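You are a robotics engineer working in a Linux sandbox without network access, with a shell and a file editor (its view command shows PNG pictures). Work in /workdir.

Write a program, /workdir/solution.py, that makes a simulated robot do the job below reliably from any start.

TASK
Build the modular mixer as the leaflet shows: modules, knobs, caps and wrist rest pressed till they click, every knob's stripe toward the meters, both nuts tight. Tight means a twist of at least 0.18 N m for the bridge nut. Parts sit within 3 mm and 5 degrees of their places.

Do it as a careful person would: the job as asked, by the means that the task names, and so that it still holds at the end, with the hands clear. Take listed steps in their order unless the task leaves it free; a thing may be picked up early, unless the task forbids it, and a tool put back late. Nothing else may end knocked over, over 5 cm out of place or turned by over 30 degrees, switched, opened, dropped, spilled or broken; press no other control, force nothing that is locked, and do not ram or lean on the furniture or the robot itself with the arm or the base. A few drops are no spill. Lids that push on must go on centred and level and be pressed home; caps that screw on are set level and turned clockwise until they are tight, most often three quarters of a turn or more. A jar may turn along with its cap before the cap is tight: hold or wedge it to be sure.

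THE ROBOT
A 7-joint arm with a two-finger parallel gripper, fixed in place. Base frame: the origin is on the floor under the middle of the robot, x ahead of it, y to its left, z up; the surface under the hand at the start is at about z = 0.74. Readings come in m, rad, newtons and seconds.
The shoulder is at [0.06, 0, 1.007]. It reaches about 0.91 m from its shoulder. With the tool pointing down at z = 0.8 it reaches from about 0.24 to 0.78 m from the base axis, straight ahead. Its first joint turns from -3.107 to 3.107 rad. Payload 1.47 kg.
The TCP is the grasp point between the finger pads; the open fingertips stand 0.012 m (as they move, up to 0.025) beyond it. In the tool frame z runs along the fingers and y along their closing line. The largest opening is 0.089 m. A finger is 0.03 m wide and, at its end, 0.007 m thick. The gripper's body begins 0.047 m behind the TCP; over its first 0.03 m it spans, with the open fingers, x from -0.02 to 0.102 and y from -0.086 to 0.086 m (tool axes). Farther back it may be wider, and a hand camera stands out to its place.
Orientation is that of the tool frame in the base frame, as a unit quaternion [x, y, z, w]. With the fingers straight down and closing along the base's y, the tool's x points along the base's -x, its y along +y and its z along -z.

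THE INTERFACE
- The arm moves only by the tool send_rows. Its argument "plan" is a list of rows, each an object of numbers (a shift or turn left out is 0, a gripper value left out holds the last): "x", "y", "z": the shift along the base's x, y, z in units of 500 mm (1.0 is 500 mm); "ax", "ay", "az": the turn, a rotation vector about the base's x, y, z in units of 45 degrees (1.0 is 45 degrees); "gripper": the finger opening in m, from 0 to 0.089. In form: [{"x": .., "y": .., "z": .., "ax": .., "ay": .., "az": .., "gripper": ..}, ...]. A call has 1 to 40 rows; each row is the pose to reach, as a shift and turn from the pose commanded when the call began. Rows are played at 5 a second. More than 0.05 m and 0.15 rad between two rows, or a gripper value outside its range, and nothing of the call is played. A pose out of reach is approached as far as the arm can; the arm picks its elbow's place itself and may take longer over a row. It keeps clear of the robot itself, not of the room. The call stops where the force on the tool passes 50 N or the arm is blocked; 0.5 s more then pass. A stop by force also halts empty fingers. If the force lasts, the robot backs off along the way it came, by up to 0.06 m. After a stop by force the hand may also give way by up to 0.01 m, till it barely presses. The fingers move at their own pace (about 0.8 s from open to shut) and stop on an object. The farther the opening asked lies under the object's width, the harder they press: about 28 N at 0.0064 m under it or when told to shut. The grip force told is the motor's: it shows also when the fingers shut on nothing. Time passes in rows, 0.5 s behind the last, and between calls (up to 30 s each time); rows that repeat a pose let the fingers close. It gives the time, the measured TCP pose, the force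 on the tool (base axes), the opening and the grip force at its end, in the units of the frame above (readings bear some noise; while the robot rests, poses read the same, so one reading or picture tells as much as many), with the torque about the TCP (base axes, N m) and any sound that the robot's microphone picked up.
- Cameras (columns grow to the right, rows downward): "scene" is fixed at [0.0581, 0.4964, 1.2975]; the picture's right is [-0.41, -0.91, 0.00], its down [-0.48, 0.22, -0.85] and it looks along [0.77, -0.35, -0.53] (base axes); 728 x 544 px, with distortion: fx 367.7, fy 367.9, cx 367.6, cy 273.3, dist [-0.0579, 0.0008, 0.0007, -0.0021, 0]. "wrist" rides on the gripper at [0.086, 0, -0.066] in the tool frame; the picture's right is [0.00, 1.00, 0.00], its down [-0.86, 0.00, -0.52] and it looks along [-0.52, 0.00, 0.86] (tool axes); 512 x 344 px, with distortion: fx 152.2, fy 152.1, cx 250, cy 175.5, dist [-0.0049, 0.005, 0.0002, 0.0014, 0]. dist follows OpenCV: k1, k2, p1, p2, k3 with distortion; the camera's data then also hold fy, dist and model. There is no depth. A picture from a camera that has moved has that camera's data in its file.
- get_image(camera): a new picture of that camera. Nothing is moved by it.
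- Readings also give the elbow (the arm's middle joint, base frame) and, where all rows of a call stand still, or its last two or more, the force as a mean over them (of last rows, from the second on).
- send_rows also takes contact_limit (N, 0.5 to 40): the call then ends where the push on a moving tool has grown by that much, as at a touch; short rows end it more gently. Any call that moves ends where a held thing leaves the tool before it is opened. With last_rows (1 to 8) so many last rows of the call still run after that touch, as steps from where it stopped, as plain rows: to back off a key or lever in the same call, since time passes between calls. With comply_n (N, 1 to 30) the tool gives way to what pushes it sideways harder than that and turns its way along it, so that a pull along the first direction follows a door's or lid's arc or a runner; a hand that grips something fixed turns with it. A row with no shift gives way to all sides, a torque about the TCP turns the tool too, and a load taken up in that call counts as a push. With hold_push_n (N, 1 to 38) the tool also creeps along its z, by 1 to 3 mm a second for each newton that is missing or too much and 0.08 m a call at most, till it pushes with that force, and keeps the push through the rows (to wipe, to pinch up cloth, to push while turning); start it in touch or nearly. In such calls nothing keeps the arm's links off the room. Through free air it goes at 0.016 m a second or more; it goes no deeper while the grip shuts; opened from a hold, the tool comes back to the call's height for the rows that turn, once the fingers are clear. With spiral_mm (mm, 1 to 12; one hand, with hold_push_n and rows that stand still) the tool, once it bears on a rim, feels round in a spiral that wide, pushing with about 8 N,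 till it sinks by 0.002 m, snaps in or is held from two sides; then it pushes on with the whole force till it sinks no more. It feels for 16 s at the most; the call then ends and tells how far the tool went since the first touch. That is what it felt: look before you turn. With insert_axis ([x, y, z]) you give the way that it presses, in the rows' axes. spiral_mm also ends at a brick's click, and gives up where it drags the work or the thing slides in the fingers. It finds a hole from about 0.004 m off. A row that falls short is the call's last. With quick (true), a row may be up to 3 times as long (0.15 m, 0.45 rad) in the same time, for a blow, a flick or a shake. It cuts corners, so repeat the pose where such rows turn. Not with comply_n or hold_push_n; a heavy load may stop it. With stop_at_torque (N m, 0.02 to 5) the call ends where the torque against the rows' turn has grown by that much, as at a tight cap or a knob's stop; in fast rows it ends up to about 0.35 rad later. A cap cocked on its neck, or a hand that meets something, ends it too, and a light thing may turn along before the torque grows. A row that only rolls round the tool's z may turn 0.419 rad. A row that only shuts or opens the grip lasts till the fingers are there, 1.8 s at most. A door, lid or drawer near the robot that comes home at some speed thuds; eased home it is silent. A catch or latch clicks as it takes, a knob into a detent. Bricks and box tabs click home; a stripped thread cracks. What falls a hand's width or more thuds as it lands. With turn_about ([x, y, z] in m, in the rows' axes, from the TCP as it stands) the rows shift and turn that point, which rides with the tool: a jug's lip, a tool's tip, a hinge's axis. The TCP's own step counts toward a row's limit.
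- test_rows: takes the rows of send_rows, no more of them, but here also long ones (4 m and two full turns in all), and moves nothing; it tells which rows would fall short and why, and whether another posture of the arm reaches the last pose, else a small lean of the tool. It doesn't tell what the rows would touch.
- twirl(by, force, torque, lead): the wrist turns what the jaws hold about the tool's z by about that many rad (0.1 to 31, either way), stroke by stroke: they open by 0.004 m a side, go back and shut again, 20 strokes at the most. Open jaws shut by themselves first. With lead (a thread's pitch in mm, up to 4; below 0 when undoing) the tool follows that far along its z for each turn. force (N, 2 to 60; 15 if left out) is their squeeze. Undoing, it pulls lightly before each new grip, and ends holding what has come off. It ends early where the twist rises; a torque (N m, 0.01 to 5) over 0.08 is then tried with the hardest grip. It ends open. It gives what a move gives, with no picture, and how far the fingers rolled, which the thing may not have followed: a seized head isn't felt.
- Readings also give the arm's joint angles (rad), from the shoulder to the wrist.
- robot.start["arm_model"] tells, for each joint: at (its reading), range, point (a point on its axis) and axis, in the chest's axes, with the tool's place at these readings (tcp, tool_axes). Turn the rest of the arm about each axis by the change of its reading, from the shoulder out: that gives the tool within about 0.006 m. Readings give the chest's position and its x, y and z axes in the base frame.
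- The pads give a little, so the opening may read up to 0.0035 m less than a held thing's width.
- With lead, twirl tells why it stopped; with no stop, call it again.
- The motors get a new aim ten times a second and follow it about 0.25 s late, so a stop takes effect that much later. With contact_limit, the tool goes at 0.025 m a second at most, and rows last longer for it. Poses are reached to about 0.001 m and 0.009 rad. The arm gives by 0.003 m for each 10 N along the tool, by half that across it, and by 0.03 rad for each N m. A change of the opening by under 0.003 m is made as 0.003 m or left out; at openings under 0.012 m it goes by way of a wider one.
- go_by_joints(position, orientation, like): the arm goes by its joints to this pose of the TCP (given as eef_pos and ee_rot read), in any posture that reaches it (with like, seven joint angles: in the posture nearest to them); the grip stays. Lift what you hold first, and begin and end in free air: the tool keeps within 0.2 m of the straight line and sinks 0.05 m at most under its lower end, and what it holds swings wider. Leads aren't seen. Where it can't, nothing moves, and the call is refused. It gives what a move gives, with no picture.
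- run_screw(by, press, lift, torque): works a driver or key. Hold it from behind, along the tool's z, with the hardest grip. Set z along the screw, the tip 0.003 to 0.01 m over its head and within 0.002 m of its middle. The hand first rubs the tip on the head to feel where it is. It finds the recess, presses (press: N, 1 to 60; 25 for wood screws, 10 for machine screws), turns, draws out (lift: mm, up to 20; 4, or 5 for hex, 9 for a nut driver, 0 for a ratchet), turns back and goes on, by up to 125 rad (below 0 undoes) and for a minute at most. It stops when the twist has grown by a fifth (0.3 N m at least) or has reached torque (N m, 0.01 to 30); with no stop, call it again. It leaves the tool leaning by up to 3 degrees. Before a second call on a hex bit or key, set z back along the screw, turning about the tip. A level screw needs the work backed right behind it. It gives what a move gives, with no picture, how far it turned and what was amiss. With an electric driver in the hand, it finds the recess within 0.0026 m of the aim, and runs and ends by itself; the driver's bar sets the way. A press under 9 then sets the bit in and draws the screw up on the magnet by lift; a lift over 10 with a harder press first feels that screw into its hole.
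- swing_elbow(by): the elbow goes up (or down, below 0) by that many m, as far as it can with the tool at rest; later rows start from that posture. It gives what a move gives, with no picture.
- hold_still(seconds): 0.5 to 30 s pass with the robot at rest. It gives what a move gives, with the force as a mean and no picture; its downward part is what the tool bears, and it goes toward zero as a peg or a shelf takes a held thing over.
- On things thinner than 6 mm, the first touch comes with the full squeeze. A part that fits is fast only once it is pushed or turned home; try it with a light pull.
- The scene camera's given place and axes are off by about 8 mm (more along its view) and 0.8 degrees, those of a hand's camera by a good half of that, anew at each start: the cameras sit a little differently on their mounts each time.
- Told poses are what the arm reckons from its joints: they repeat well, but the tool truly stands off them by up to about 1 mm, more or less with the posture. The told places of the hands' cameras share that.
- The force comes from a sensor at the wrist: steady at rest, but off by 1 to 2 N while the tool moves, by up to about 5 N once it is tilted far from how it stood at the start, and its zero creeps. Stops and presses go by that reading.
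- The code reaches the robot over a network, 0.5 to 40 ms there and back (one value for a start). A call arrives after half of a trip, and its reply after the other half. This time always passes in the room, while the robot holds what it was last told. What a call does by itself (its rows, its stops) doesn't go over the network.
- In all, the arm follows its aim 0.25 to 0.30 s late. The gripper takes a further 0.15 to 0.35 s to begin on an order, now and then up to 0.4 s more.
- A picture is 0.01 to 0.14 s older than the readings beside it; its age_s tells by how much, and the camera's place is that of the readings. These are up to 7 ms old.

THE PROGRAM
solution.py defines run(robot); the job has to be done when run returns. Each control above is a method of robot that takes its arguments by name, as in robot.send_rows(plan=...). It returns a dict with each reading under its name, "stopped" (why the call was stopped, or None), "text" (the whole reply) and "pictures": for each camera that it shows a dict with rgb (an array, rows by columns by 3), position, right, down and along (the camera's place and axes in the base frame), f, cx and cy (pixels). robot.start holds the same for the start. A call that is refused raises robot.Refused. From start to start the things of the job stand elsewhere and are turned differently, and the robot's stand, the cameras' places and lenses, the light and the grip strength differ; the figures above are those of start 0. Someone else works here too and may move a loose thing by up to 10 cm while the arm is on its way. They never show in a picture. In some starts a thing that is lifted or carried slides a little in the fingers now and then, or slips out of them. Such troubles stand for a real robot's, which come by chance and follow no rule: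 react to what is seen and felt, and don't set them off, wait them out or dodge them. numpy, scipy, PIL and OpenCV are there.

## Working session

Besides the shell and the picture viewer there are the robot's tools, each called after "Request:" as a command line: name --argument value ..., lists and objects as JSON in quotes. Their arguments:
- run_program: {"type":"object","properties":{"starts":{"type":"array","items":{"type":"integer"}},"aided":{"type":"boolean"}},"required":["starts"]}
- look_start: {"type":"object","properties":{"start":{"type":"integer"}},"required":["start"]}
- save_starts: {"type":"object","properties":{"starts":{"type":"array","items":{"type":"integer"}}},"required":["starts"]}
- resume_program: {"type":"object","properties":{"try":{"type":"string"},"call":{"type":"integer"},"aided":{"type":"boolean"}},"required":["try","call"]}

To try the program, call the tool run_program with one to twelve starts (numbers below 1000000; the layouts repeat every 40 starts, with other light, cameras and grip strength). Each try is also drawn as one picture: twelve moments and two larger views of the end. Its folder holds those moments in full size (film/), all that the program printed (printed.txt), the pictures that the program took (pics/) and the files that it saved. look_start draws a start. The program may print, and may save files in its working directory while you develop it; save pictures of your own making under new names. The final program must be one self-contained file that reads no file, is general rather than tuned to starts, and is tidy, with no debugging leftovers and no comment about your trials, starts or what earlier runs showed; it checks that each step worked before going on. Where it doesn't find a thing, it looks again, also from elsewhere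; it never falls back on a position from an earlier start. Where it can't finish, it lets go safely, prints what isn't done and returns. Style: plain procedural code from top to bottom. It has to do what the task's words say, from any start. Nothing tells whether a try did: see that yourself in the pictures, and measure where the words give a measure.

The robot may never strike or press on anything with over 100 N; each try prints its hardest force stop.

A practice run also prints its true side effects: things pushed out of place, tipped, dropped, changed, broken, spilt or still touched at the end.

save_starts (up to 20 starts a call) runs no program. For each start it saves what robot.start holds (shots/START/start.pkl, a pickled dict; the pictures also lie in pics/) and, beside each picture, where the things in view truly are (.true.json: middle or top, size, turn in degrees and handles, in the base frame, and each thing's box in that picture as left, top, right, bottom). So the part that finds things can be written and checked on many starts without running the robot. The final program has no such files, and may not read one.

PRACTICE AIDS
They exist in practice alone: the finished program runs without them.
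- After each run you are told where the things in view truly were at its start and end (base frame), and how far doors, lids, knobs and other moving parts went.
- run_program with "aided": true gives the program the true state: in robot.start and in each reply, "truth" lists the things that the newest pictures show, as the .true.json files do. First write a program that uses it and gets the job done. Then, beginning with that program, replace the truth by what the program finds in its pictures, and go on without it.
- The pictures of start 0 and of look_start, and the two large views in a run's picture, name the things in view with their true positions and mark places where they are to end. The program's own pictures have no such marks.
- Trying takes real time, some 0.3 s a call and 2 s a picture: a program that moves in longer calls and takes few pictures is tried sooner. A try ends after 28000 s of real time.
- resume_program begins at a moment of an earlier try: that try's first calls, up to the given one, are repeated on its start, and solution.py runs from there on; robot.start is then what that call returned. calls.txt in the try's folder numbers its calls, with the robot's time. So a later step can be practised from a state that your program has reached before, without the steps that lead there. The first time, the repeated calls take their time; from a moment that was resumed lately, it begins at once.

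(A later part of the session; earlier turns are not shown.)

```bash
cd /workdir; wc -l dev/core_*.py dev/wrap.py; cat dev/build.sh
```

```text
  1781 dev/core_all.py
   126 dev/core_arm.py
    17 dev/core_cal.py
   128 dev/core_find.py
   238 dev/core_fit.py
   461 dev/core_job.py
   298 dev/core_models.py
   304 dev/core_parts.py
   209 dev/core_plan.py
    91 dev/wrap.py
  3653 total
#!/bin/sh
# build.sh final | dev [resume checkpoint] [extra file]
cd /workdir/dev
cat core_models.py core_fit.py core_cal.py core_find.py core_parts.py core_arm.py core_plan.py core_job.py > core_all.py
if [ "$1" = final ]; then cp core_all.py ../solution.py; exit; fi
{ cat core_all.py; echo; if [ -n "$2" ] && [ "$2" != - ]; then echo "RESUME = '/workdir/runs/$2'"; else echo "RESUME = None"; fi
  if [ -n "$3" ]; then python3 -c "print('DEV_EXTRA = [%r]' % open('$3').read())"; else echo "DEV_EXTRA = []"; fi; cat wrap.py; } > ../solution.py
python3 -m py_compile ../solution.py; rm -rf ../__pycache__
```

```bash
cd /workdir; cat dev/core_job.py
```

```text
# ---------------------------------------------------------------- looking

def view(point, distance, spin=None, aside=0.045):
    """A picture of a point from about this far in front of the fingers, with the hand as upright as its reach allows."""
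    spin = np.clip(spin_of(state["aim"]), -1.5, 1.5) if spin is None else spin
    part, relief, choices = held(), ground(0.01), []
    points = hand_skin(state["width"] if part else WIDE)
    if part:
        points = np.vstack([points, apply(part["grip"], MODELS[part["kind"]]["skin"])])
    for tilt in (0, 0.2, 0.4, 0.6, 0.8):
        for turn in (0, 0.6, -0.6, 1.3, -1.3):
            for side in (aside, aside - 0.045, aside + 0.045):
                tool = outward(heading(point), np.hypot(*point[:2]), point[2], tilt, np.clip(spin + turn, -2.4, 2.4))
                tool = tool @ pose((-side, 0, -distance))
                up = max(0, lift_for(tool, points, relief) + 0.02)
                tool = shifted(tool, UP * up)
                choices.append((tilt + 0.3 * abs(turn) + 4 * abs(side - aside) + 12 * up + 9 * (not reachable(tool, 0.012)), tool))
    travel(min(choices, key=lambda c: c[0])[1], None if part else WIDE)
    return look()


def survey():
    """Pictures of the whole table from high up, in a fan that goes each way till the table ends."""
    first, shots = state["azimuth"], []
    for way in (1, -1):
        for i in range(way < 0, 7):
            azimuth = first + 0.42 * way * i
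            if shots:
                ray = np.array([outward(azimuth, r, TABLE, 0)[:3, 3] for r in np.arange(0.35, 0.75, 0.01)])
                bare = [visible(s, ray) & (oddness(sample(tint_of(s), project(s, ray))) < 1) for s in shots]
                if i > 1 and np.sum(np.any(bare, 0)) < 3:
                    break
            for radius, tilt in ((0.38, 0.35), (0.56, 0.6))[::1 - 2 * (i % 2)]:
                target = outward(azimuth, radius, 0.96, tilt)
                travel(target, None if held() else WIDE)
                shots.append(look())
            if "table" not in state:
                state["table"] = table_colour(shots)
    return shots


def first_look():
    """Survey the table, find the frame and with it the camera's true place on the hand, then find the parts."""
    frame, shots = things[0], survey()
    state["table"] = table_colour(shots)
    for shot in shots:
        shot.pop("tint", None)
    map_table(shots)
    guesses, close, fits_found = outlines(shots, 45, 233, 244, 9), [], []
    among_parts = [np.linalg.norm(cells_at(0)[..., :2] - at, axis=2) < size for at, size in ((0, 0.72), (guesses[0][:2], 0.22))]
    state["tall"][np.any(among_parts, 0) & (state["tall"] > 0.07)] = 0.07
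    for x, y, yaw in guesses:
        if not close or np.hypot(x - centre[0], y - centre[1]) > 0.08:
            centre = np.array([x, y, TABLE + 0.045])
            close = [view(centre, 0.115, spin) for spin in (-2.2, -0.75, 0.75, 2.2)]
        for quarter in range(4):
            frame["pose"], state["mount"] = flat(x, y, yaw + quarter * np.pi / 2), np.eye(4)
            fits_found.append((calibrate(frame, close), frame["pose"], state["mount"]))
        match, frame["pose"], state["mount"] = max(fits_found, key=lambda f: f[0])
        if match > 0.68 and len(fits_found) > 4:
            break
    if match < 0.5:
        raise RuntimeError("the frame isn't found")
    shots += close
    refine(frame, shots, ON_TABLE, mount=True)
    state["tall"] *= 0
    find_long(shots)
    map_table(shots)
    hunt(shots)


def find_frame(shots):
    frame, trials = things[0], []
    for x, y, yaw in outlines(shots, 45, 233, 244, 6):
        for quarter in range(4):
            put(frame, flat(x, y, yaw + quarter * np.pi / 2))
            trials.append((fit_lying(frame, nearest(shots, middle(frame), 3) or shots, 0.016, 0.04), frame["pose"]))
    match, place = max(trials, key=lambda t: t[0], default=(0, None))
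    put(frame, place if match > 0.5 else None)


def hunt(shots):
    """Find what is missing in these pictures, and in closer ones of whatever they leave unexplained."""
    looked = []
    for _ in range(4):
        if things[0]["pose"] is None:
            find_frame(shots)
        if things[0]["pose"] is not None:
            find(shots)
        places = [p for p in strange_places(shots) if all(np.linalg.norm(p - q) > 0.05 for q in looked)] if missing() else []
        if not places:
            return
        looked.append(places[0])
        shots = shots + [view(places[0], 0.12, spin) for spin in (-1.0, 1.0)]


def lose(thing):
    state["last seen"] = middle(thing)
    put(thing, None)


def recover():
    """Find the missing parts again: first round the place where one was last seen, then on the whole table."""
    point = state.pop("last seen", None)
    if missing() and point is not None:
        hunt([view(np.r_[point[:2], TABLE + 0.03], 0.13, spin) for spin in (-1.9, 0, 1.9)])
    if missing():
        shots = survey()
        for shot in shots:
            notice(shot)
        hunt(shots)
        for thing in missing():
            thing["tries"] += 4


def notice(shot):
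    """Forget the places of loose parts that this picture shows to be gone."""
    for thing in loose():
        if thing["pose"][2, 3] < TABLE + 0.04 and gone(thing, shot):
            place, thing["pose"] = thing["pose"], None
            there = thing["kind"] not in ("bridge", "rest") and fitted(thing["kind"], place, [shot], 0.002, 0.02)["merit"] > 0.55
            thing["pose"] = place
            if not there:
                lose(thing)


def confirm(thing, shots, allowed):
    """Fit a loose part anew in close pictures; if it isn't within so much of where it was, it counts as lost."""
    before = middle(thing)
    kind, place = thing["kind"], thing["pose"]
    put(thing, None)
    trial = fitted(kind, place, shots, 0.006, 0.1 if kind in SMALL else 0.04)
    turn = turn_between(place, trial["pose"])[2] * (kind == "knob" and upright(trial))
    put(thing, trial["pose"] @ pose(turn=UP * (believed(turn) - turn)))
    if trial["merit"] < 0.45 or np.linalg.norm(middle(thing) - before) > allowed:
        lose(thing)
    for shot in shots:
        notice(shot)
    return thing["pose"] is not None


def from_both_sides(point, distance, shots):
    """These pictures and one more, with the hand turned the other way."""
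    spin = spin_of(state["aim"])
    return shots + [view(point, distance, spin - 2.6 * np.sign(spin + 1e-6))]


def inspect(thing):
    """Take a close look at a loose part: where it is, which side is down and, for a module, which one it is."""
    kind, place, centre = thing["kind"], thing["pose"], middle(thing)
    distance, floor = 0.07 if kind in SMALL else 0.1, apply(place, MODELS[kind]["corners"])[:, 2].min()
    shots = [view(centre, distance)]
    if kind != "module":
        put(thing, None)
        trial = best_face(kind, place, floor, shots, RESTS_ON[kind])
        if not upright(trial) or trial["merit"] < 0.7 or kind == "rest":
            shots = from_both_sides(centre, distance, shots)
            trial = best_face(kind, place, floor, shots, RESTS_ON[kind])
        put(thing, trial["pose"])
    if not confirm(thing, shots, 0.008):
        return False
    if kind == "module":
        names = [name for name in BAYS if all(t["colour"] != name for t in things if "seat" in t)]
        thing["colour"] = module_name(thing, shots, names) if upright(thing) else None
    return True


def see_grip(thing, shot):
    """Measure how a part sits in the fingers: off to one side, or else slid down between them."""
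    small, start, fits_found = thing["kind"] in SMALL, thing["grip"], []
    for spans, freedom in (({0: 0.003, 1: 0.0025}, (0.003, 0.002, 0.0007)), ({2: 0.009, 1: 0.0025}, (0.0007, 0.002, 0.003))):
        thing["grip"] = start
        search(thing, [shot], {**spans, 4: 0.1 if small else 0.06})
        match = refine(thing, [shot], (*freedom, 0.02, 0.05, 0.02))
        off = (thing["grip"] - start)[:3, :3] @ MODELS[thing["kind"]]["middle"] + (thing["grip"] - start)[:3, 3]
        fits_found.append((match - 40 * max(abs(off[0]) - 0.002, 0) - 0.06 * (2 in spans) - 40 * max(-off[2] - 0.002, 0), thing["grip"]))
    match, thing["grip"] = max(fits_found, key=lambda f: f[0])
    if thing["kind"] == "knob":
        angle, plain = stripe(thing, [shot])
        if plain > 0.15:
            thing["grip"] = thing["grip"] @ pose(turn=UP * believed(angle))
    return match


# ---------------------------------------------------------------- handling

def still_held(thing):
    """Whether the part is still between the fingers; if it isn't, the hand opens and the part counts as lost."""
    if "grip" not in thing:
        return False
    thing["pose"] = state["tool"] @ thing["grip"]
    if state["reply"]["finger_force"] > 10 and thing["width"] - 0.005 < state["width"] < thing["opening"] - 0.007:
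        return True
    del thing["grip"]
    lose(thing)
    set_grip(max(thing["width"], state["width"]) + 0.008)
    move(shifted(state["aim"], UP * 0.05))
    return False


def pick(thing, plan):
    """Look once more from just above, then go down and pinch the part. Returns whether it is held."""
    opening = plan["opening"]
    wide = min(opening + 0.035, WIDE)
    if travel(over(thing["pose"] @ plan["reach"], wide, 0.035), wide) or not confirm(thing, [look()], 0.004) or missing():
        return False
    tool = thing["pose"] @ plan["reach"]
    if lift_for(tool, hand_skin(opening), ground(without=thing)) > 0.0005:
        return False
    start = over(tool, opening, 0.015)
    move(shifted(tool, UP * max(state["aim"][2, 3] - tool[2, 3], 0.015)), opening)
    stopped = settle(start, 0.001) or move(shifted(state["aim"], tool[:3, 3] - start[:3, 3]), step=0.005, contact_limit=6)
    if stopped and state["tool"][2, 3] - tool[2, 3] > 0.003:
        move(start)
        return False
    set_grip(0.0)
    short = apply(inverse(state["tool"]), tool[:3, 3]) * (1, 0, 1)
    thing.update(grip=shifted(plan["grip"], short), width=plan["width"], opening=opening, origin=thing["pose"])
    return still_held(thing)


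def let_go(thing):
    """Open the fingers a little and draw back along them."""
    thing["pose"] = state["tool"] @ thing.pop("grip")
    set_grip(state["width"] + 0.009)
    back = state["aim"] if abs(state["aim"][2, 1]) < 0.3 else state["aim"] @ pose((0, 0, -0.025))
    play(straight(state["aim"], back, 0.006) + straight(back, shifted(back, UP * 0.04), 0.015))


def put_down(thing, landing, side):
    """Carry the held part to this pose on the table and let go of it there; it will come to rest on that side."""
    tool = landing @ inverse(thing["grip"])
    tool = shifted(tool, UP * max(-0.004, TABLE + 0.001 - apply(tool, hand_skin(state["width"] + 0.009))[:, 2].min()))
    travel(shifted(tool, UP * 0.02))
    if still_held(thing):
        move(tool, step=0.002, contact_limit=3)
    if still_held(thing):
        let_go(thing)
        put(thing, laid(thing["kind"], thing["pose"], side))


def put_aside(thing):
    """Put the held part down on the nearest free place, or else where it came from."""
    side = underside(thing["pose"])
    put_down(thing, next(landings(thing, dict(thing, lean=side)), thing["origin"]), side)


def above_seat(thing, seat):
    return (state["tool"] @ thing["grip"] - things[0]["pose"] @ seat)[2, 3]


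def see_frame(shot):
    """Fit the frame anew in this picture. Returns whether it is where it was; if not, it is looked for."""
    frame = things[0]
    before = middle(frame)
    if fit_lying(frame, [shot], 0.005, 0.02) > 0.4:
        return np.linalg.norm(middle(frame) - before) < 0.003
    lose(frame)
    recover()
    if frame["pose"] is None:
        raise RuntimeError("the frame isn't found")
    return False


def line_up(thing, seat):
    """Bring the held part just above its seat, measuring both in one picture. Returns whether it is there."""
    frame, clear = things[0], FITTING[thing["kind"]][0]
    for _ in range(4):
        hover = shifted(frame["pose"] @ seat, UP * (clear + 0.008)) @ inverse(thing["grip"])
        if np.linalg.norm(hover[:3, 3] - state["aim"][:3, 3]) > 0.02:
            travel(hover)
        else:
            move(hover, step=0.01)
        if not still_held(thing):
            return False
        shot = look()
        if not see_frame(shot):
            continue
        match = see_grip(thing, shot)
        tool = frame["pose"] @ seat @ inverse(thing["grip"])
        if match < 0.3 or not reachable(tool) or lift_for(tool, hand_skin(state["width"] + 0.004), ground()) > 0.002:
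            return False
        if np.linalg.norm(turn_between(tool, hover)) < 0.1 and np.linalg.norm((tool - hover)[:2, 3]) < 0.004:
            return not settle(shifted(tool, UP * clear), 0.0004) and still_held(thing)
    return False


def push(force, **more):
    play([state["aim"]] * 6, hold_push_n=force, insert_axis=[0, 0, -1], **more)


def clicked():
    return "snap" in state["heard"]


def feed_in(thing, seat):
    """Lower the held part into its seat, feeling for the way in if it stands on a rim. Returns whether it went in."""
    clear, inside = FITTING[thing["kind"]][:2]
    move(shifted(state["aim"], -UP * (clear + 0.002)), step=0.002, contact_limit=3)
    before, spirals = np.inf, 0
    while still_held(thing) and above_seat(thing, seat) > (0.002 if thing["kind"] == "bridge" else inside) and not clicked():
        stuck, before = before - above_seat(thing, seat) < 0.0015, above_seat(thing, seat)
        if stuck and (spirals == 2 or before < inside):
            break
        push(8, **({"spiral_mm": 3 + spirals} if stuck else {}))
        spirals += stuck
    return clicked() or "grip" in thing and above_seat(thing, seat) < inside


def tamp(thing, seat, along, forces):
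    """Press on a part in its seat with the shut fingertips, harder and harder till it clicks.
    Returns how far it then stands above its seat."""
    top = apply(things[0]["pose"] @ seat, np.array([along, -0.003 * (thing["kind"] == "module"), 2 * MODELS[thing["kind"]]["half"][2]]))
    tool = pose(top + UP * fingertip(0), state["aim"][:3, :3])
    height = max(state["aim"][2, 3] - tool[2, 3], FITTING[thing["kind"]][1] + 0.006)
    move(pose(np.r_[state["aim"][:2, 3], tool[2, 3] + height], tool[:3, :3]))
    move(shifted(tool, UP * height), 0.0)
    move(shifted(tool, -UP * 0.002), step=0.004, contact_limit=3)
    for force in forces:
        if not clicked():
            push(force)
    left = state["tool"][2, 3] - tool[2, 3]
    thing["pose"] = shifted(things[0]["pose"] @ seat, UP * left)
    move(shifted(state["aim"], UP * 0.03))
    return left


def press_home(thing, seat):
    """Press the part home that the fingers hold in its seat, and let go of it. Returns whether it is home."""
    in_fingers, on_top = FITTING[thing["kind"]][2:]
    for force in in_fingers:
        if not clicked() and still_held(thing):
            push(force)
    if "grip" in thing:
        let_go(thing)
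    for along in (0, 0.055, -0.055) if thing["kind"] in ("bridge", "rest") else (0,):
        if clicked() or tamp(thing, seat, along, on_top) < 0.002 and thing["kind"] == "bridge":
            return True
    return clicked()


def tighten(nut, seat):
    """Screw down the nut that the fingers hold on its stud. Returns whether it came down and tight."""
    nut["pose"], reason = state["tool"] @ nut.pop("grip"), None
    for _ in range(6):
        reason = take_reading(state["robot"].twirl(by=20, force=15, torque=0.28, lead=1.0))["stopped"]
        state["aim"] = state["tool"]
        if reason:
            break
    move(shifted(state["aim"], UP * 0.03))
    left = tamp(nut, seat, 0, FITTING["nut"][3])
    if left > 0.003 or left > -0.003 and not any(word in (reason or "") for word in ("torque", "too hard")):
        raise RuntimeError("a nut doesn't come down tight")
    return left > -0.003


def mount(thing, seat):
    """Put the held part on its seat, or else put it aside."""
    for _ in range(3):
        state["heard"] = ""
        if not line_up(thing, seat):
            break
        if feed_in(thing, seat):
            if tighten(thing, seat) if thing["kind"] == "nut" else press_home(thing, seat):
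                thing["seat"], thing["pose"] = seat, things[0]["pose"] @ seat
            return
        if "grip" not in thing:
            return
        rise_by = FITTING[thing["kind"]][0] + 0.01 - above_seat(thing, seat)
        if move(shifted(state["tool"], UP * rise_by), step=0.004, contact_limit=14) and still_held(thing):
            let_go(thing)
            lose(thing)
            return
    if still_held(thing):
        put_aside(thing)


def stripe_error(knob, shots):
    """How far a mounted knob is turned off its place."""
    place, knob["pose"] = knob["pose"], None
    trial = fitted("knob", place, shots, 0.001, 0)
    knob["pose"] = place
    return wrap(heading(trial["pose"][:, 0]) - heading(place[:, 0]))


def check_stripes():
    """Look at each module's knobs from close above. A knob that has clicked is fast, so one that is off is only noted."""
    for x in BAYS.values():
        pair = [t for t in things if t["kind"] == "knob" and abs(t["seat"][0, 3] - x * MM) < MM]
        point = np.mean([middle(t) for t in pair], 0) + UP * 0.009
        shots = [view(point, 0.035, spin, 0.07) for spin in (-1.5, 1.5)]
        if all(see_frame(shot) for shot in shots):
            for knob in pair:
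                knob["askew"] = abs(stripe_error(knob, shots)) > np.radians(5)


def advance(thing):
    """Take one part one step on: mount it, turn it over, or move it or its neighbour so that the hand gets at it."""
    thing["tries"] += 1
    if abs(state["reply"]["joint angles"][2]) > 0.7:
        high = outward(heading(state["aim"][:3, 3]), 0.45, 1.0, 0.3)
        travel(high, WIDE)
        unwind(high)
    if not inspect(thing) or missing():
        return
    plan = plan_next(thing)
    if not plan:
        thing, plan = plan_clearing(thing)
    if plan and pick(thing, plan):
        if "seat" in plan:
            mount(thing, plan["seat"])
        else:
            put_down(thing, plan["landing"], plan["side"])


def effort(thing):
    """A guess at how hard it is to mount this part next."""
    direct = plan_mounting(thing, thing["pose"], ground())
    return 0.3 * thing["tries"] + (not direct) + 0.5 * (not upright(thing)) + np.linalg.norm(middle(thing) - middle(things[0]))


def build():
    first_look()
    for kind in ("module", "knob", "cap", "bridge", "rest", "nut"):
        for thing in things:
            thing["tries"] *= thing["kind"] != kind
        while left := [t for t in things if t["kind"] == kind and "seat" not in t]:
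            if max(t["tries"] for t in left + things[:1]) >= PATIENCE:
                raise RuntimeError("a %s can't be found or mounted" % kind)
            if missing():
                recover()
            else:
                advance(min(left, key=effort))
        if kind == "knob":
            check_stripes()


def finish():
    """Put down what is held, take the hand away and say how things stand."""
    if held() and still_held(held()):
        put_aside(held())
    travel(outward(heading(state["aim"][:3, 3]), 0.45, 1.0, 0.3), WIDE)
    left = [" ".join(filter(None, (t["colour"], t["kind"]))) for t in things[1:] if "seat" not in t or t.get("askew")]
    print("Not in place: " + ", ".join(left) if left else "The mixer is built.")


def run(robot):
    state.clear()
    state.update(robot=robot, bias=np.zeros(3), heard="", misled=[], mount=np.eye(4), tall=np.zeros(GRID, np.float32))
    things[:] = [{"kind": kind, "colour": None if kind in ("frame", "module") else colour, "pose": None, "tries": 0}
                 for kind, colour, _ in [("frame", None, None)] + SEATS]
    take_reading(robot.start)
    state["aim"], state["azimuth"] = state["tool"], heading(state["tool"][:3, 3])
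    try:
        unwind(outward(state["azimuth"], 0.45, 1.0, 0.3))
        build()
    except (RuntimeError, robot.Refused) as reason:
        print("Stopped:", reason)
    finish()
```

```bash
cd /workdir; cat dev/core_parts.py dev/core_find.py
```

```text
# ---------------------------------------------------------------- finding the parts

# The long parts from above: height, length and width in mm, the sides that may then be down, how many places to try.
OUTLINES = (("module", 37, 189, 43, slice(0, 1), 10), ("module", 41, 158, 36, slice(1, 3), 12),
            ("bridge", 31, 207, 35, slice(4), 4), ("rest", 15, 206, 29, slice(4), 4))


def peaks(score, least, apart, count):
    """The highest cells of a map, each as its index and its place."""
    score, found = score.copy(), []
    while len(found) < count and score.max() > least:
        index = np.unravel_index(score.argmax(), GRID)
        found.append((index, CORNER + CELL * np.array(index)))
        score[around(found[-1][1], apart)] = least
    return found


def nearest(shots, point, count):
    shots = [s for s in shots if in_picture(s, project(s, point), 12)
             and not behind(hand_boxes(s["width"]), s["tool"], camera(s)[:3, 3], point[None], 0.003)[0]]
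    return sorted(shots, key=lambda s: np.linalg.norm(camera(s)[:3, 3] - point))[:count]


def outlines(shots, height, length, width, count, on_frame=False):
    """The places and headings at which a level rectangle (in mm) at this height matches the edges best."""
    tint, seen, _ = top_view(shots, height * MM, on_frame)
    window = ndimage.find_objects(np.uint8(seen & grown(state["top"], 0.04)))[0]
    tint, seen = tint[window], seen[window]
    gx, gy = (g * ~grown(~seen, 0.002)[..., None] for g in np.gradient(tint, axis=(0, 1)))
    c, s = (blur(g.sum(2), 0.9)[::2, ::2] for g in (gx * gx - gy * gy, 2 * gx * gy))
    odd = blur(np.minimum(oddness(tint), 1) * seen, 1)[::2, ::2]
    u, v = np.mgrid[-45:46, -45:46] * 2 * CELL / MM
    angles, scores = np.radians(np.arange(0, 180, 2.5)), []
    for angle in angles:
        along, across = np.abs(u * np.cos(angle) + v * np.sin(angle)), np.abs(v * np.cos(angle) - u * np.sin(angle))
        slope = c * np.cos(2 * angle) + s * np.sin(2 * angle)
        ends, sides = (1 - 0.035 / (np.sqrt(np.maximum(k * slope, 0)) + 0.035) for k in (1, -1))
        layers = [(sides, 1.0, np.maximum(1 - np.abs(across - width / 2) / 4, 0) * (along < length / 2)),
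                  (ends, 0.5, np.maximum(1 - np.abs(along - length / 2) / 5, 0) * (across < width / 2)),
                  (odd, 0.6, (along < length / 2) & (across < width / 2))]
        scores.append(sum(cv2.filter2D(np.float32(image), -1, np.float32(weight * band / band.sum()))
                          for image, weight, band in layers))
    score, angle = np.zeros(GRID), np.zeros(GRID)
    score[window][::2, ::2], angle[window][::2, ::2] = np.max(scores, 0), angles[np.argmax(scores, 0)]
    return [(*place, angle[index]) for index, place in peaks(score * ~grown(~state["top"], 0.016), 0.9, 0.014, count)]


def mark_score(thing, shots):
    """Above zero if the pictures show the part's dark marks where its pose puts them, below zero if they don't."""
    marks, scores = MODELS[thing["kind"]]["marks"], [0.0]
    for shot in shots if len(marks) else ():
        place = place_in(thing, shot)
        points, beside = apply(place, marks[:, :3]), marks[:, 3:6] @ place[:3, :3].T
        sight = camera(shot)[:3, 3] - points
        facing = np.sum(sight * (marks[:, 6:] @ place[:3, :3].T), 1) / np.linalg.norm(sight, axis=1)
        seen = (facing > 0.25) & visible(shot, points, thing)
        on, left, right = (sample(tint_of(shot), project(shot, points + s * beside)).mean(1) for s in (0, 1, -1))
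        scores += list(np.clip((np.minimum(left, right) - on) / 0.12 - 1, -1, 1)[seen])
    return np.sum(scores) / (len(scores) + 3)


def colour_at(thing, points, shots):
    """The usual tint at these points of a part, as redness, greenness and brightness."""
    tints = [np.zeros((0, 3))]
    for shot in shots:
        at = apply(place_in(thing, shot), points)
        tints.append(sample(tint_of(shot), project(shot, at))[visible(shot, at, thing)])
    tints = np.vstack(tints)
    return shades(np.median(tints, 0)) if len(tints) > 2 else None


def stripe_slant(knob, shots, turn):
    """What is left of the stripe's turn beyond this one, from a line through its middle on the knob's top."""
    across, along = np.arange(-3.25, 3.3, 0.25), np.arange(0.5, 7.6, 0.5)
    points = apply(pose(turn=UP * turn), np.array([[(x, y, 18) for x in across] for y in along]) * MM)
    rows, moment, inertia = np.c_[np.ones(len(along)), -along], 0.0, 1e-6
    for shot in shots:
        at = apply(place_in(knob, shot), points)
        light = sample(shot["rgb"], project(shot, at)).min(2)
        light = light - np.linspace(light[:, :2].mean(1), light[:, -2:].mean(1), len(across), axis=1)
        ridge = np.maximum(light - 0.4 * light.max(1, keepdims=True), 0) + 1e-9
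        offsets = ridge @ across / ridge.sum(1)
        weight = seen = (visible(shot, at[:, len(across) // 2], knob) & (light.max(1) > 10)) / 0.2 ** 2
        for _ in range(3):
            spread = np.linalg.inv(rows.T @ (rows * weight[:, None]) + np.diag([1, 1e-3]))
            step = spread @ rows.T @ (weight * offsets)
            weight = seen / (1 + ((offsets - rows @ step) / 0.2) ** 2)
        moment, inertia = moment + step[1] / spread[1, 1], inertia + 1 / spread[1, 1]
    return moment / inertia


def stripe(knob, shots):
    """The turn about a knob's axis that brings the model's stripe onto the one in the pictures; how plainly it shows."""
    radial = np.roll(circle(120), -30, 0)
    total, count = np.zeros(120), np.zeros(120)
    for shot in shots:
        place = place_in(knob, shot)
        eye = apply(inverse(place), camera(shot)[:3, 3])
        for radius, height in ((3.5, 18), (5, 18), (6.5, 18), (8.8, 14), (9, 11), (9.2, 8), (9.3, 5)):
            points = (radial * radius + UP * height) * MM
            facing = np.sum((eye - points) * (UP if height == 18 else radial), 1) / np.linalg.norm(eye - points, axis=1)
            seen = (facing > 0.25) & visible(shot, apply(place, points), knob)
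            light = np.log(np.maximum(sample(shot["rgb"], project(shot, apply(place, points))).min(1), 0) + 40)
            side = int(round(57 / radius))
            seen &= np.roll(seen, side) & np.roll(seen, -side)
            total += seen * (light - (np.roll(light, side) + np.roll(light, -side)) / 2)
            count += seen
    total = ndimage.gaussian_filter1d(total / np.sqrt(count + 1), 1.5, mode="wrap")
    best = int(total.argmax())
    near = np.arange(-4, 5)
    weight = np.maximum(total[(best + near) % 120] - 0.7 * total[best], 1e-9)
    turn = (best + near @ weight / weight.sum()) * np.pi / 60
    return wrap(turn + stripe_slant(knob, shots, turn)), total[best] / np.sqrt(count[best] + 1)


def believed(turn):
    """How much of a knob's newly measured turn to take: a small one is mostly noise."""
    return turn * (1 - 0.7 / (1 + (turn / 0.09) ** 4))


def upright(thing):
    return thing["pose"][2, 2] > 0.8


def fitted(kind, place, shots, span, turn):
    """A part of this kind fitted near this pose, with a merit that says how well the pictures bear it out."""
    trial = {"kind": kind, "pose": place, "merit": 0.0}
    shots = nearest(shots, middle(trial), 3)
    if shots:
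        round_about_up = kind in ("knob", "nut") and abs(place[2, 2]) > 0.8
        match = fit_lying(trial, shots, span, 0 if round_about_up else turn)
        if len(shots) > 1 and match > 0.25 and not on_table(kind, place):
            match, trial["pose"] = max((match, trial["pose"]), (fit_propped(trial, shots) - 0.04, trial["pose"]), key=lambda f: f[0])
        trial["merit"] = match + 0.15 * mark_score(trial, shots) + 0.15 * (kind == "module")
        if kind == "knob":
            angle, plain = stripe(trial, shots)
            trial["merit"] += 0.15 * np.clip(plain / 0.15 - 1, -1, 1) * (plain != 0)
            if upright(trial):
                trial["pose"] = trial["pose"] @ pose(turn=UP * angle)
    return trial


def merit(trial):
    return trial["merit"]


def best_face(kind, place, floor, shots, faces):
    """The best fit of a part near this pose, resting on any of these sides; a small part may be turned any way."""
    trials, (x, y, _) = [], apply(place, MODELS[kind]["middle"])
    for down in faces:
        yaws = np.arange(8 if abs(down[2]) < 0.9 else 4 if kind == "cap" else 1) * np.pi / 4
        for yaw in yaws if kind in SMALL else heading(place[:, 0]) + np.array([0, np.pi]):
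            trials.append(fitted(kind, resting(kind, down, x, y, yaw, floor), shots, 0.005, 0.4 if kind in SMALL else 0.04))
            trials[-1]["merit"] += 0.06 * upright(trials[-1])
    return max(trials, key=merit)


def colour_masks(tint):
    redness, greenness, brightness = np.moveaxis(shades(tint), -1, 0)
    return {"red": (redness > 0.6) & (greenness < -0.18 * redness), "gold": (redness > 0.6) & (greenness > 0.03 * redness),
            "blue": redness < -0.2, "white": (np.abs(redness - 0.35) < 0.17) & (np.abs(greenness) < 0.08) & (brightness > -0.25)}


def spots(shots, height, on_frame):
    """For each colour, where a spot of it the size of a knob shows at this height."""
    tint, seen, _ = top_view(shots, height, on_frame)
    allowed, found = state["top"] & (state["tall"] < 0.025), {}
    inside, outside = np.float32(disc(0.008)), np.float32(disc(0.026) - np.pad(disc(0.018), 4))
    for colour, mask in colour_masks(tint).items():
        mask = np.float32(mask & seen)
        score = cv2.filter2D(mask, -1, inside / inside.sum()) - 1.5 * cv2.filter2D(mask, -1, outside / outside.sum())
        found[colour] = [place for _, place in peaks(blur(score, 1.5) * allowed, 0.15, 0.017, 8)]
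    return found


def heights(without=None):
    """How high things stand over each cell of the table, with a little to spare all round."""
    out = np.zeros(GRID, np.float32)
    for thing in known():
        if thing is not without and "grip" not in thing:
            shape, back = MODELS[thing["kind"]], inverse(thing["pose"])
            window = around(middle(thing), np.linalg.norm(shape["half"]) + 0.004)
            cells = cells_at(0.3, window)
            enter, leave = crossing(shape["boxes"], apply(back, cells.reshape(-1, 3)), -back[:3, 2], 0.0002)
            out[window] = np.maximum(out[window], np.where(enter < leave, 0.3 - enter, 0).max(0).reshape(cells.shape[:2]))
    return cv2.dilate(out, np.ones((3, 3)))


def rise(points, relief):
    """How far the points would have to rise to be above the relief."""
    return relief[cell_of(points)] + TABLE - points[:, 2]


def core_of(kind, place):
    """Points well inside a part."""
    shape = MODELS[kind]
    return apply(place, shape["middle"] + (shape["skin"] - shape["middle"]) * np.maximum(1 - 0.005 / shape["half"], 0.6))


def settled(kind, place, relief):
    """The pose in which a part comes to rest when it is lowered onto the relief from this one."""
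    for span in (0.24, 0.16, 0.06, 0.02):
        points, centre = apply(place, MODELS[kind]["skin"]), apply(place, MODELS[kind]["middle"])
        tilts = np.array(list(product(np.linspace(-span, span, 9), np.linspace(-span, span, 9), [0])))
        lifts = np.max(rise(points, relief) - tilts @ np.cross(points - centre, UP).T, 1)
        best = np.argmin(lifts + 0.002 * np.linalg.norm(tilts, axis=1))
        place = pose(centre + UP * lifts[best], tilts[best]) @ shifted(place, -centre)
    return place


def adopt(trials, least):
    """Take the best fits for the missing parts, where no other part is; places that have misled before count less."""
    for trial in trials:
        doubts = sum(kind == trial["kind"] and np.linalg.norm(middle(trial) - at) < 0.015 for kind, at in state["misled"])
        trial["worth"] = trial["merit"] - 0.08 * doubts
    for trial in sorted(trials, key=lambda t: -t["worth"]):
        wanted = [t for t in missing(trial["kind"]) if trial.get("colour") in (None, t["colour"])]
        if wanted and trial["worth"] > least and np.mean(rise(core_of(trial["kind"], trial["pose"]), heights()) > 0.002) < 0.25:
            wanted[0]["pose"] = trial["pose"]


def colour_fits(trial, shots):
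    """Whether a long part has the colour of its kind: the wrist rest is brown, the bridge dark at its ends."""
    shape = MODELS[trial["kind"]]
    ends = np.outer([-98, -94, -80, -75, 75, 80, 94, 98], (MM, 0, 0)) + shape["middle"] - underside(trial["pose"]) * shape["half"]
    colour = None if trial["kind"] == "module" else colour_at(trial, ends, nearest(shots, middle(trial), 3))
    if colour is None:
        return True
    return 0.38 < colour[0] < 1.2 and colour[1] < 0.1 if trial["kind"] == "rest" else colour[0] < 0.45 and colour[2] < -0.4


def long_trials(shots, lift):
    """Fits of the missing long parts where their outlines show: on the table, or about so many mm above it."""
    relief, trials = heights(), []
    for kind, height, length, width, faces, count in OUTLINES:
        for x, y, yaw in outlines(shots, height + lift, length, width, count + lift // 5, lift > 0) if missing(kind) else ():
            places = [resting(kind, down, x, y, yaw + end, TABLE + lift * MM) for down in RESTS_ON[kind][faces] for end in (0, np.pi)]
            if lift:
                lowered = [(place, settled(kind, place, relief)) for place in places]
                places = [low for place, low in lowered if abs(apply(low - place, MODELS[kind]["middle"])[2]) < 0.016]
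            trials += sorted((fitted(kind, place, shots, 0.013, 0.04) for place in places), key=merit)[-1:]
    return [t for t in trials if t["merit"] > 0.55 and colour_fits(t, shots)]


def bay_trials(shots):
    """Fits of a missing module that has dropped part of the way into a free bay."""
    free = [seat for kind, name, seat in SEATS[:4] if all(t["colour"] != name for t in base())] if missing("module") else []
    return [fitted("module", things[0]["pose"] @ shifted(seat, UP * up) @ pose(turn=(tilt, 0, 0)), shots, 0.006, 0.02)
            for seat in free for up, tilt in ((0.008, 0), (0.024, 0), (0.016, 0.17), (0.016, -0.17))]


def find_long(shots, fallen=False):
    """Look for the missing long parts; one that has fallen may lie on the frame or on other parts."""
    adopt(long_trials(shots, 0), 0.75 if fallen else 0.7)
    propped = sum((long_trials(shots, lift) for lift in (8, 24, 42, 60)), bay_trials(shots)) if fallen else []
    for least in (0.61, 0.55):
        adopt(long_trials(shots, 0) + propped, least)


def find_small(shots, floor, all_faces):
    wanted = {t["colour"]: t["kind"] for t in missing() if t["kind"] in SMALL}
    found, trials = spots(shots, floor + 0.013, floor > 0) if wanted else {}, []
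    deck = heights()
    for colour, kind in wanted.items():
        for place in found[colour]:
            if (deck[cell_of(place)] > 0.03) == (floor > 0):
                faces = RESTS_ON[kind] if all_faces else SIDES[:1]
                trials.append(dict(best_face(kind, flat(*place, 0), TABLE + floor, shots, faces), colour=colour))
    adopt(trials, 0.55 if all_faces else 0.48)


def find(shots):
    """Look for all missing parts in these pictures."""
    find_long(shots, any("last seen" in t for t in missing()))
    for floor, all_faces in ((0, False), (0, True), (DECK, True)):
        find_small(shots, floor, all_faces)


def strange_places(shots):
    """Where the table shows something that no known part explains, the largest first."""
    tint, seen, least = top_view(shots, 0.005)
    odd = opened(seen & (least > 1.2) & ~grown(~state["top"], 0.01) & (state["tall"] == 0) & (heights() == 0), 0.006)
    return [np.r_[place, TABLE] for _, place in peaks(blur(odd, 12), 0.03, 0.07, 6)]


def gone(thing, shot):
    """Whether the picture shows bare table where a loose part should be."""
    shape = MODELS[thing["kind"]]
    steps = np.linspace(-0.8, 0.8, 13)[:, None] * np.eye(3)[shape["half"].argmax()] * shape["half"]
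    points = apply(thing["pose"], shape["middle"] + steps * (0.4 if thing["kind"] in SMALL else 1))
    points[:, 2] += 0.5 * np.min(shape["half"])
    eye = camera(shot)[:3, 3]
    seen = visible(shot, points, None, thing) & (eye[2] - points[:, 2] > 0.6 * np.linalg.norm(eye - points, axis=1))
    bare = oddness(sample(tint_of(shot), project(shot, points))) < 0.55
    return np.sum(bare & seen) > (11 if thing["kind"] in SMALL else 1)


def module_name(module, shots, names):
    """Which of these names the colour of an upright module's plate stands for."""
    plate = np.array([(x, y, 37) for x in (-15, 15) for y in (-88, -20, 10, 20, 45, 55, 75, 85)]) * MM
    colour = colour_at(module, plate, shots)
    return None if colour is None else min(names, key=lambda name: np.linalg.norm((colour - PLATES[name]) * (1, 2, 1)))


# ---------------------------------------------------------------- views from above

CELL = 0.002
CORNER = np.array([-0.2, -1.0])
GRID = (650, 1000)


def cell_of(points):
    index = np.clip(np.rint((points[..., :2] - CORNER) / CELL).astype(int), 0, np.array(GRID) - 1)
    return index[..., 0], index[..., 1]


def cells_at(height, window=np.s_[:, :]):
    x, y = np.meshgrid(*[CORNER[i] + CELL * np.arange(GRID[i])[window[i]] for i in (0, 1)], indexing="ij")
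    return np.stack([x, y, np.full(x.shape, TABLE + height)], -1)


def blur(image, sigma):
    return cv2.GaussianBlur(np.float32(image), (0, 0), sigma)


def oddness(tint, shade=0.3):
    """How far a tint is from the table's own; over 1 means that something else is there."""
    level = tint.mean(-1)
    return np.sqrt(np.sum((tint - level[..., None]) ** 2, -1) / 0.085 ** 2 + (level / shade) ** 2)


def table_colour(shots):
    points = cells_at(0)[::8, ::8].reshape(-1, 3)
    points = points[np.abs(np.hypot(*points[:, :2].T) - 0.55) < 0.2]
    colours = np.vstack([sample(s["rgb"], project(s, points[visible(s, points)])) for s in shots])
    colours = np.log(np.maximum(colours, 0) + 8)[::len(colours) // 1500 + 1]
    return colours[np.argmax(np.sum(oddness(colours[:, None] - colours, 0.5) < 0.7, 1) * np.exp(colours.mean(1)))]


def tint_of(shot):
    """The picture as the logarithm of its colours over the table's colour in the same light."""
    if "tint" not in shot:
        colour = np.log(blur(shot["rgb"], 0.6) + 8)
        small = cv2.resize(colour, None, fx=0.25, fy=0.25, interpolation=cv2.INTER_AREA)
        patches = ndimage.label(cv2.morphologyEx(small, cv2.MORPH_GRADIENT, np.ones((3, 3))).max(2) < 0.13)[0]
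        field = state["table"]
        seeds = np.bincount(patches.ravel(), (oddness(small - field, 0.33) < 1).ravel())
        smooth = (patches > 0) & (seeds > 0.1 * np.bincount(patches.ravel()) + 2)[patches]
        for shade in (0.5, 0.4, 0.3, 0.3, 0.3, 0.3):
            bare = ((oddness(small - field, shade) < 1) & smooth)[..., None]
            sums = np.concatenate([small * bare, bare], 2)
            sums = blur(sums, 2.5) + 0.05 * blur(sums, 10) + 1e-4 * np.r_[state["table"], 1]
            field = sums[..., :3] / sums[..., 3:]
        shot["tint"] = np.float32(colour - cv2.resize(field, colour.shape[1::-1]))
    return shot["tint"]


def unexplained(shot, parts):
    """Which pixels show neither the hand nor one of these parts."""
    rows, columns = shot["rgb"].shape[:2]
    pixels = np.stack(np.meshgrid(np.arange(0.5, columns, 2), np.arange(0.5, rows, 2)), -1)
    rays = cv2.undistortPoints(pixels.reshape(-1, 1, 2), shot["k"], shot["dist"])[:, 0]
    eye, far = camera(shot)[:3, 3], apply(camera(shot), np.c_[rays, np.ones(len(rays))])
    hidden = behind(hand_boxes(shot["width"]), shot["tool"], eye, far, 0.003)
    for thing in parts:
        hidden |= behind(MODELS[thing["kind"]]["boxes"], place_in(thing, shot), eye, far, 0.002)
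    return cv2.resize(np.float32(~hidden).reshape(pixels.shape[:2]), (columns, rows))


def around(point, radius):
    low, high = cell_of(point[:2] - radius), cell_of(point[:2] + radius)
    return np.s_[low[0]:high[0] + 1, low[1]:high[1] + 1]


def top_view(shots, height, on_frame=False):
    """The tint from straight above at this height, without the known parts; where it is seen; its least oddness.
    A view of what lies on the frame keeps the frame and its modules in."""
    parts = [t for t in known() if not on_frame or all(t is not b for b in base())]
    total, least = np.zeros(GRID + (4,), np.float32), np.full(GRID, np.inf, np.float32)
    for shot in shots:
        eye = camera(shot)[:3, 3]
        window = around(eye, 1.9 * (eye[2] - TABLE))
        cells = cells_at(height, window)
        pixels = project(shot, cells)
        steep = (eye[2] - TABLE - height) / np.linalg.norm(cells - eye, axis=2)
        seen = in_picture(shot, pixels) & (sample(unexplained(shot, parts), pixels) > 0.9) & (steep > 0.45)
        tint = sample(tint_of(shot), pixels)
        total[window] += np.dstack([tint, np.ones(seen.shape)]) * (seen * steep ** 12)[..., None]
        least[window] = np.minimum(least[window], np.where(seen, oddness(tint), np.inf))
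    return total[..., :3] / np.maximum(total[..., 3:], 1e-12), total[..., 3] > 0, least


def disc(radius):
    return cv2.getStructuringElement(cv2.MORPH_ELLIPSE, (2 * int(round(radius / CELL)) + 1,) * 2)


def opened(mask, radius):
    return cv2.morphologyEx(np.uint8(mask), cv2.MORPH_OPEN, disc(radius)) > 0


def grown(mask, radius):
    return cv2.dilate(np.uint8(mask), disc(radius)) > 0


def map_table(shots):
    """The table's outline, and where tall things that aren't parts stand on it."""
    tint, seen, least = top_view(shots, 0)
    bare = opened(seen & (oddness(tint) < 1), 0.008)
    patches = ndimage.label(grown(bare, 0.03))[0]
    bare &= patches == np.bincount(patches[bare]).argmax()
    hull = cv2.convexHull(np.argwhere(bare)[:, ::-1].astype(np.int32))
    state["top"] = cv2.fillConvexPoly(np.zeros(GRID, np.uint8), hull, 1) > 0
    coloured = (oddness(tint, np.inf) > 2) & (tint.max(2) > -0.8) & (np.linalg.norm(cells_at(0)[..., :2], axis=2) > 0.6)
    tall = opened(seen & (least > 1) & (state["top"] | coloured), 0.03)
    state["tall"] = np.float32(grown(tall, 0.012)) * 0.3
    white = np.all(np.abs(shades(blur(tint, 3)) - (0.35, 0, 0)) < (0.3, 0.15, 0.9), 2)
    paper = ndimage.label(opened(tall & white, 0.02))[0]
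    if paper.any():
        leaflet = paper == np.bincount(paper[paper > 0]).argmax()
        rim = cv2.approxPolyDP(cv2.convexHull(np.argwhere(leaflet).astype(np.int32)), 2, True)[:, 0] * CELL + CORNER
        sides = np.roll(rim, -1, 0) - rim
        foot = np.argmin(np.linalg.norm(rim + sides / 2, axis=1) + (np.linalg.norm(sides, axis=1) < 0.2))
        back = sides[foot, ::-1] * (-1, 1) / np.linalg.norm(sides[foot])
        slope = np.maximum(1.9 * ((cells_at(0)[..., :2] - rim[foot]) @ back * np.sign(back @ rim[foot]) + 0.008), 0)
        state["tall"] = np.float32(np.where(grown(leaflet, 0.08), np.minimum(state["tall"], slope), state["tall"]))


def shades(tint):
    """A tint as redness, greenness and brightness."""
    return tint @ np.array([[1, -0.5, 1 / 3], [0, 1, 1 / 3], [-1, -0.5, 1 / 3]], np.float32)
```

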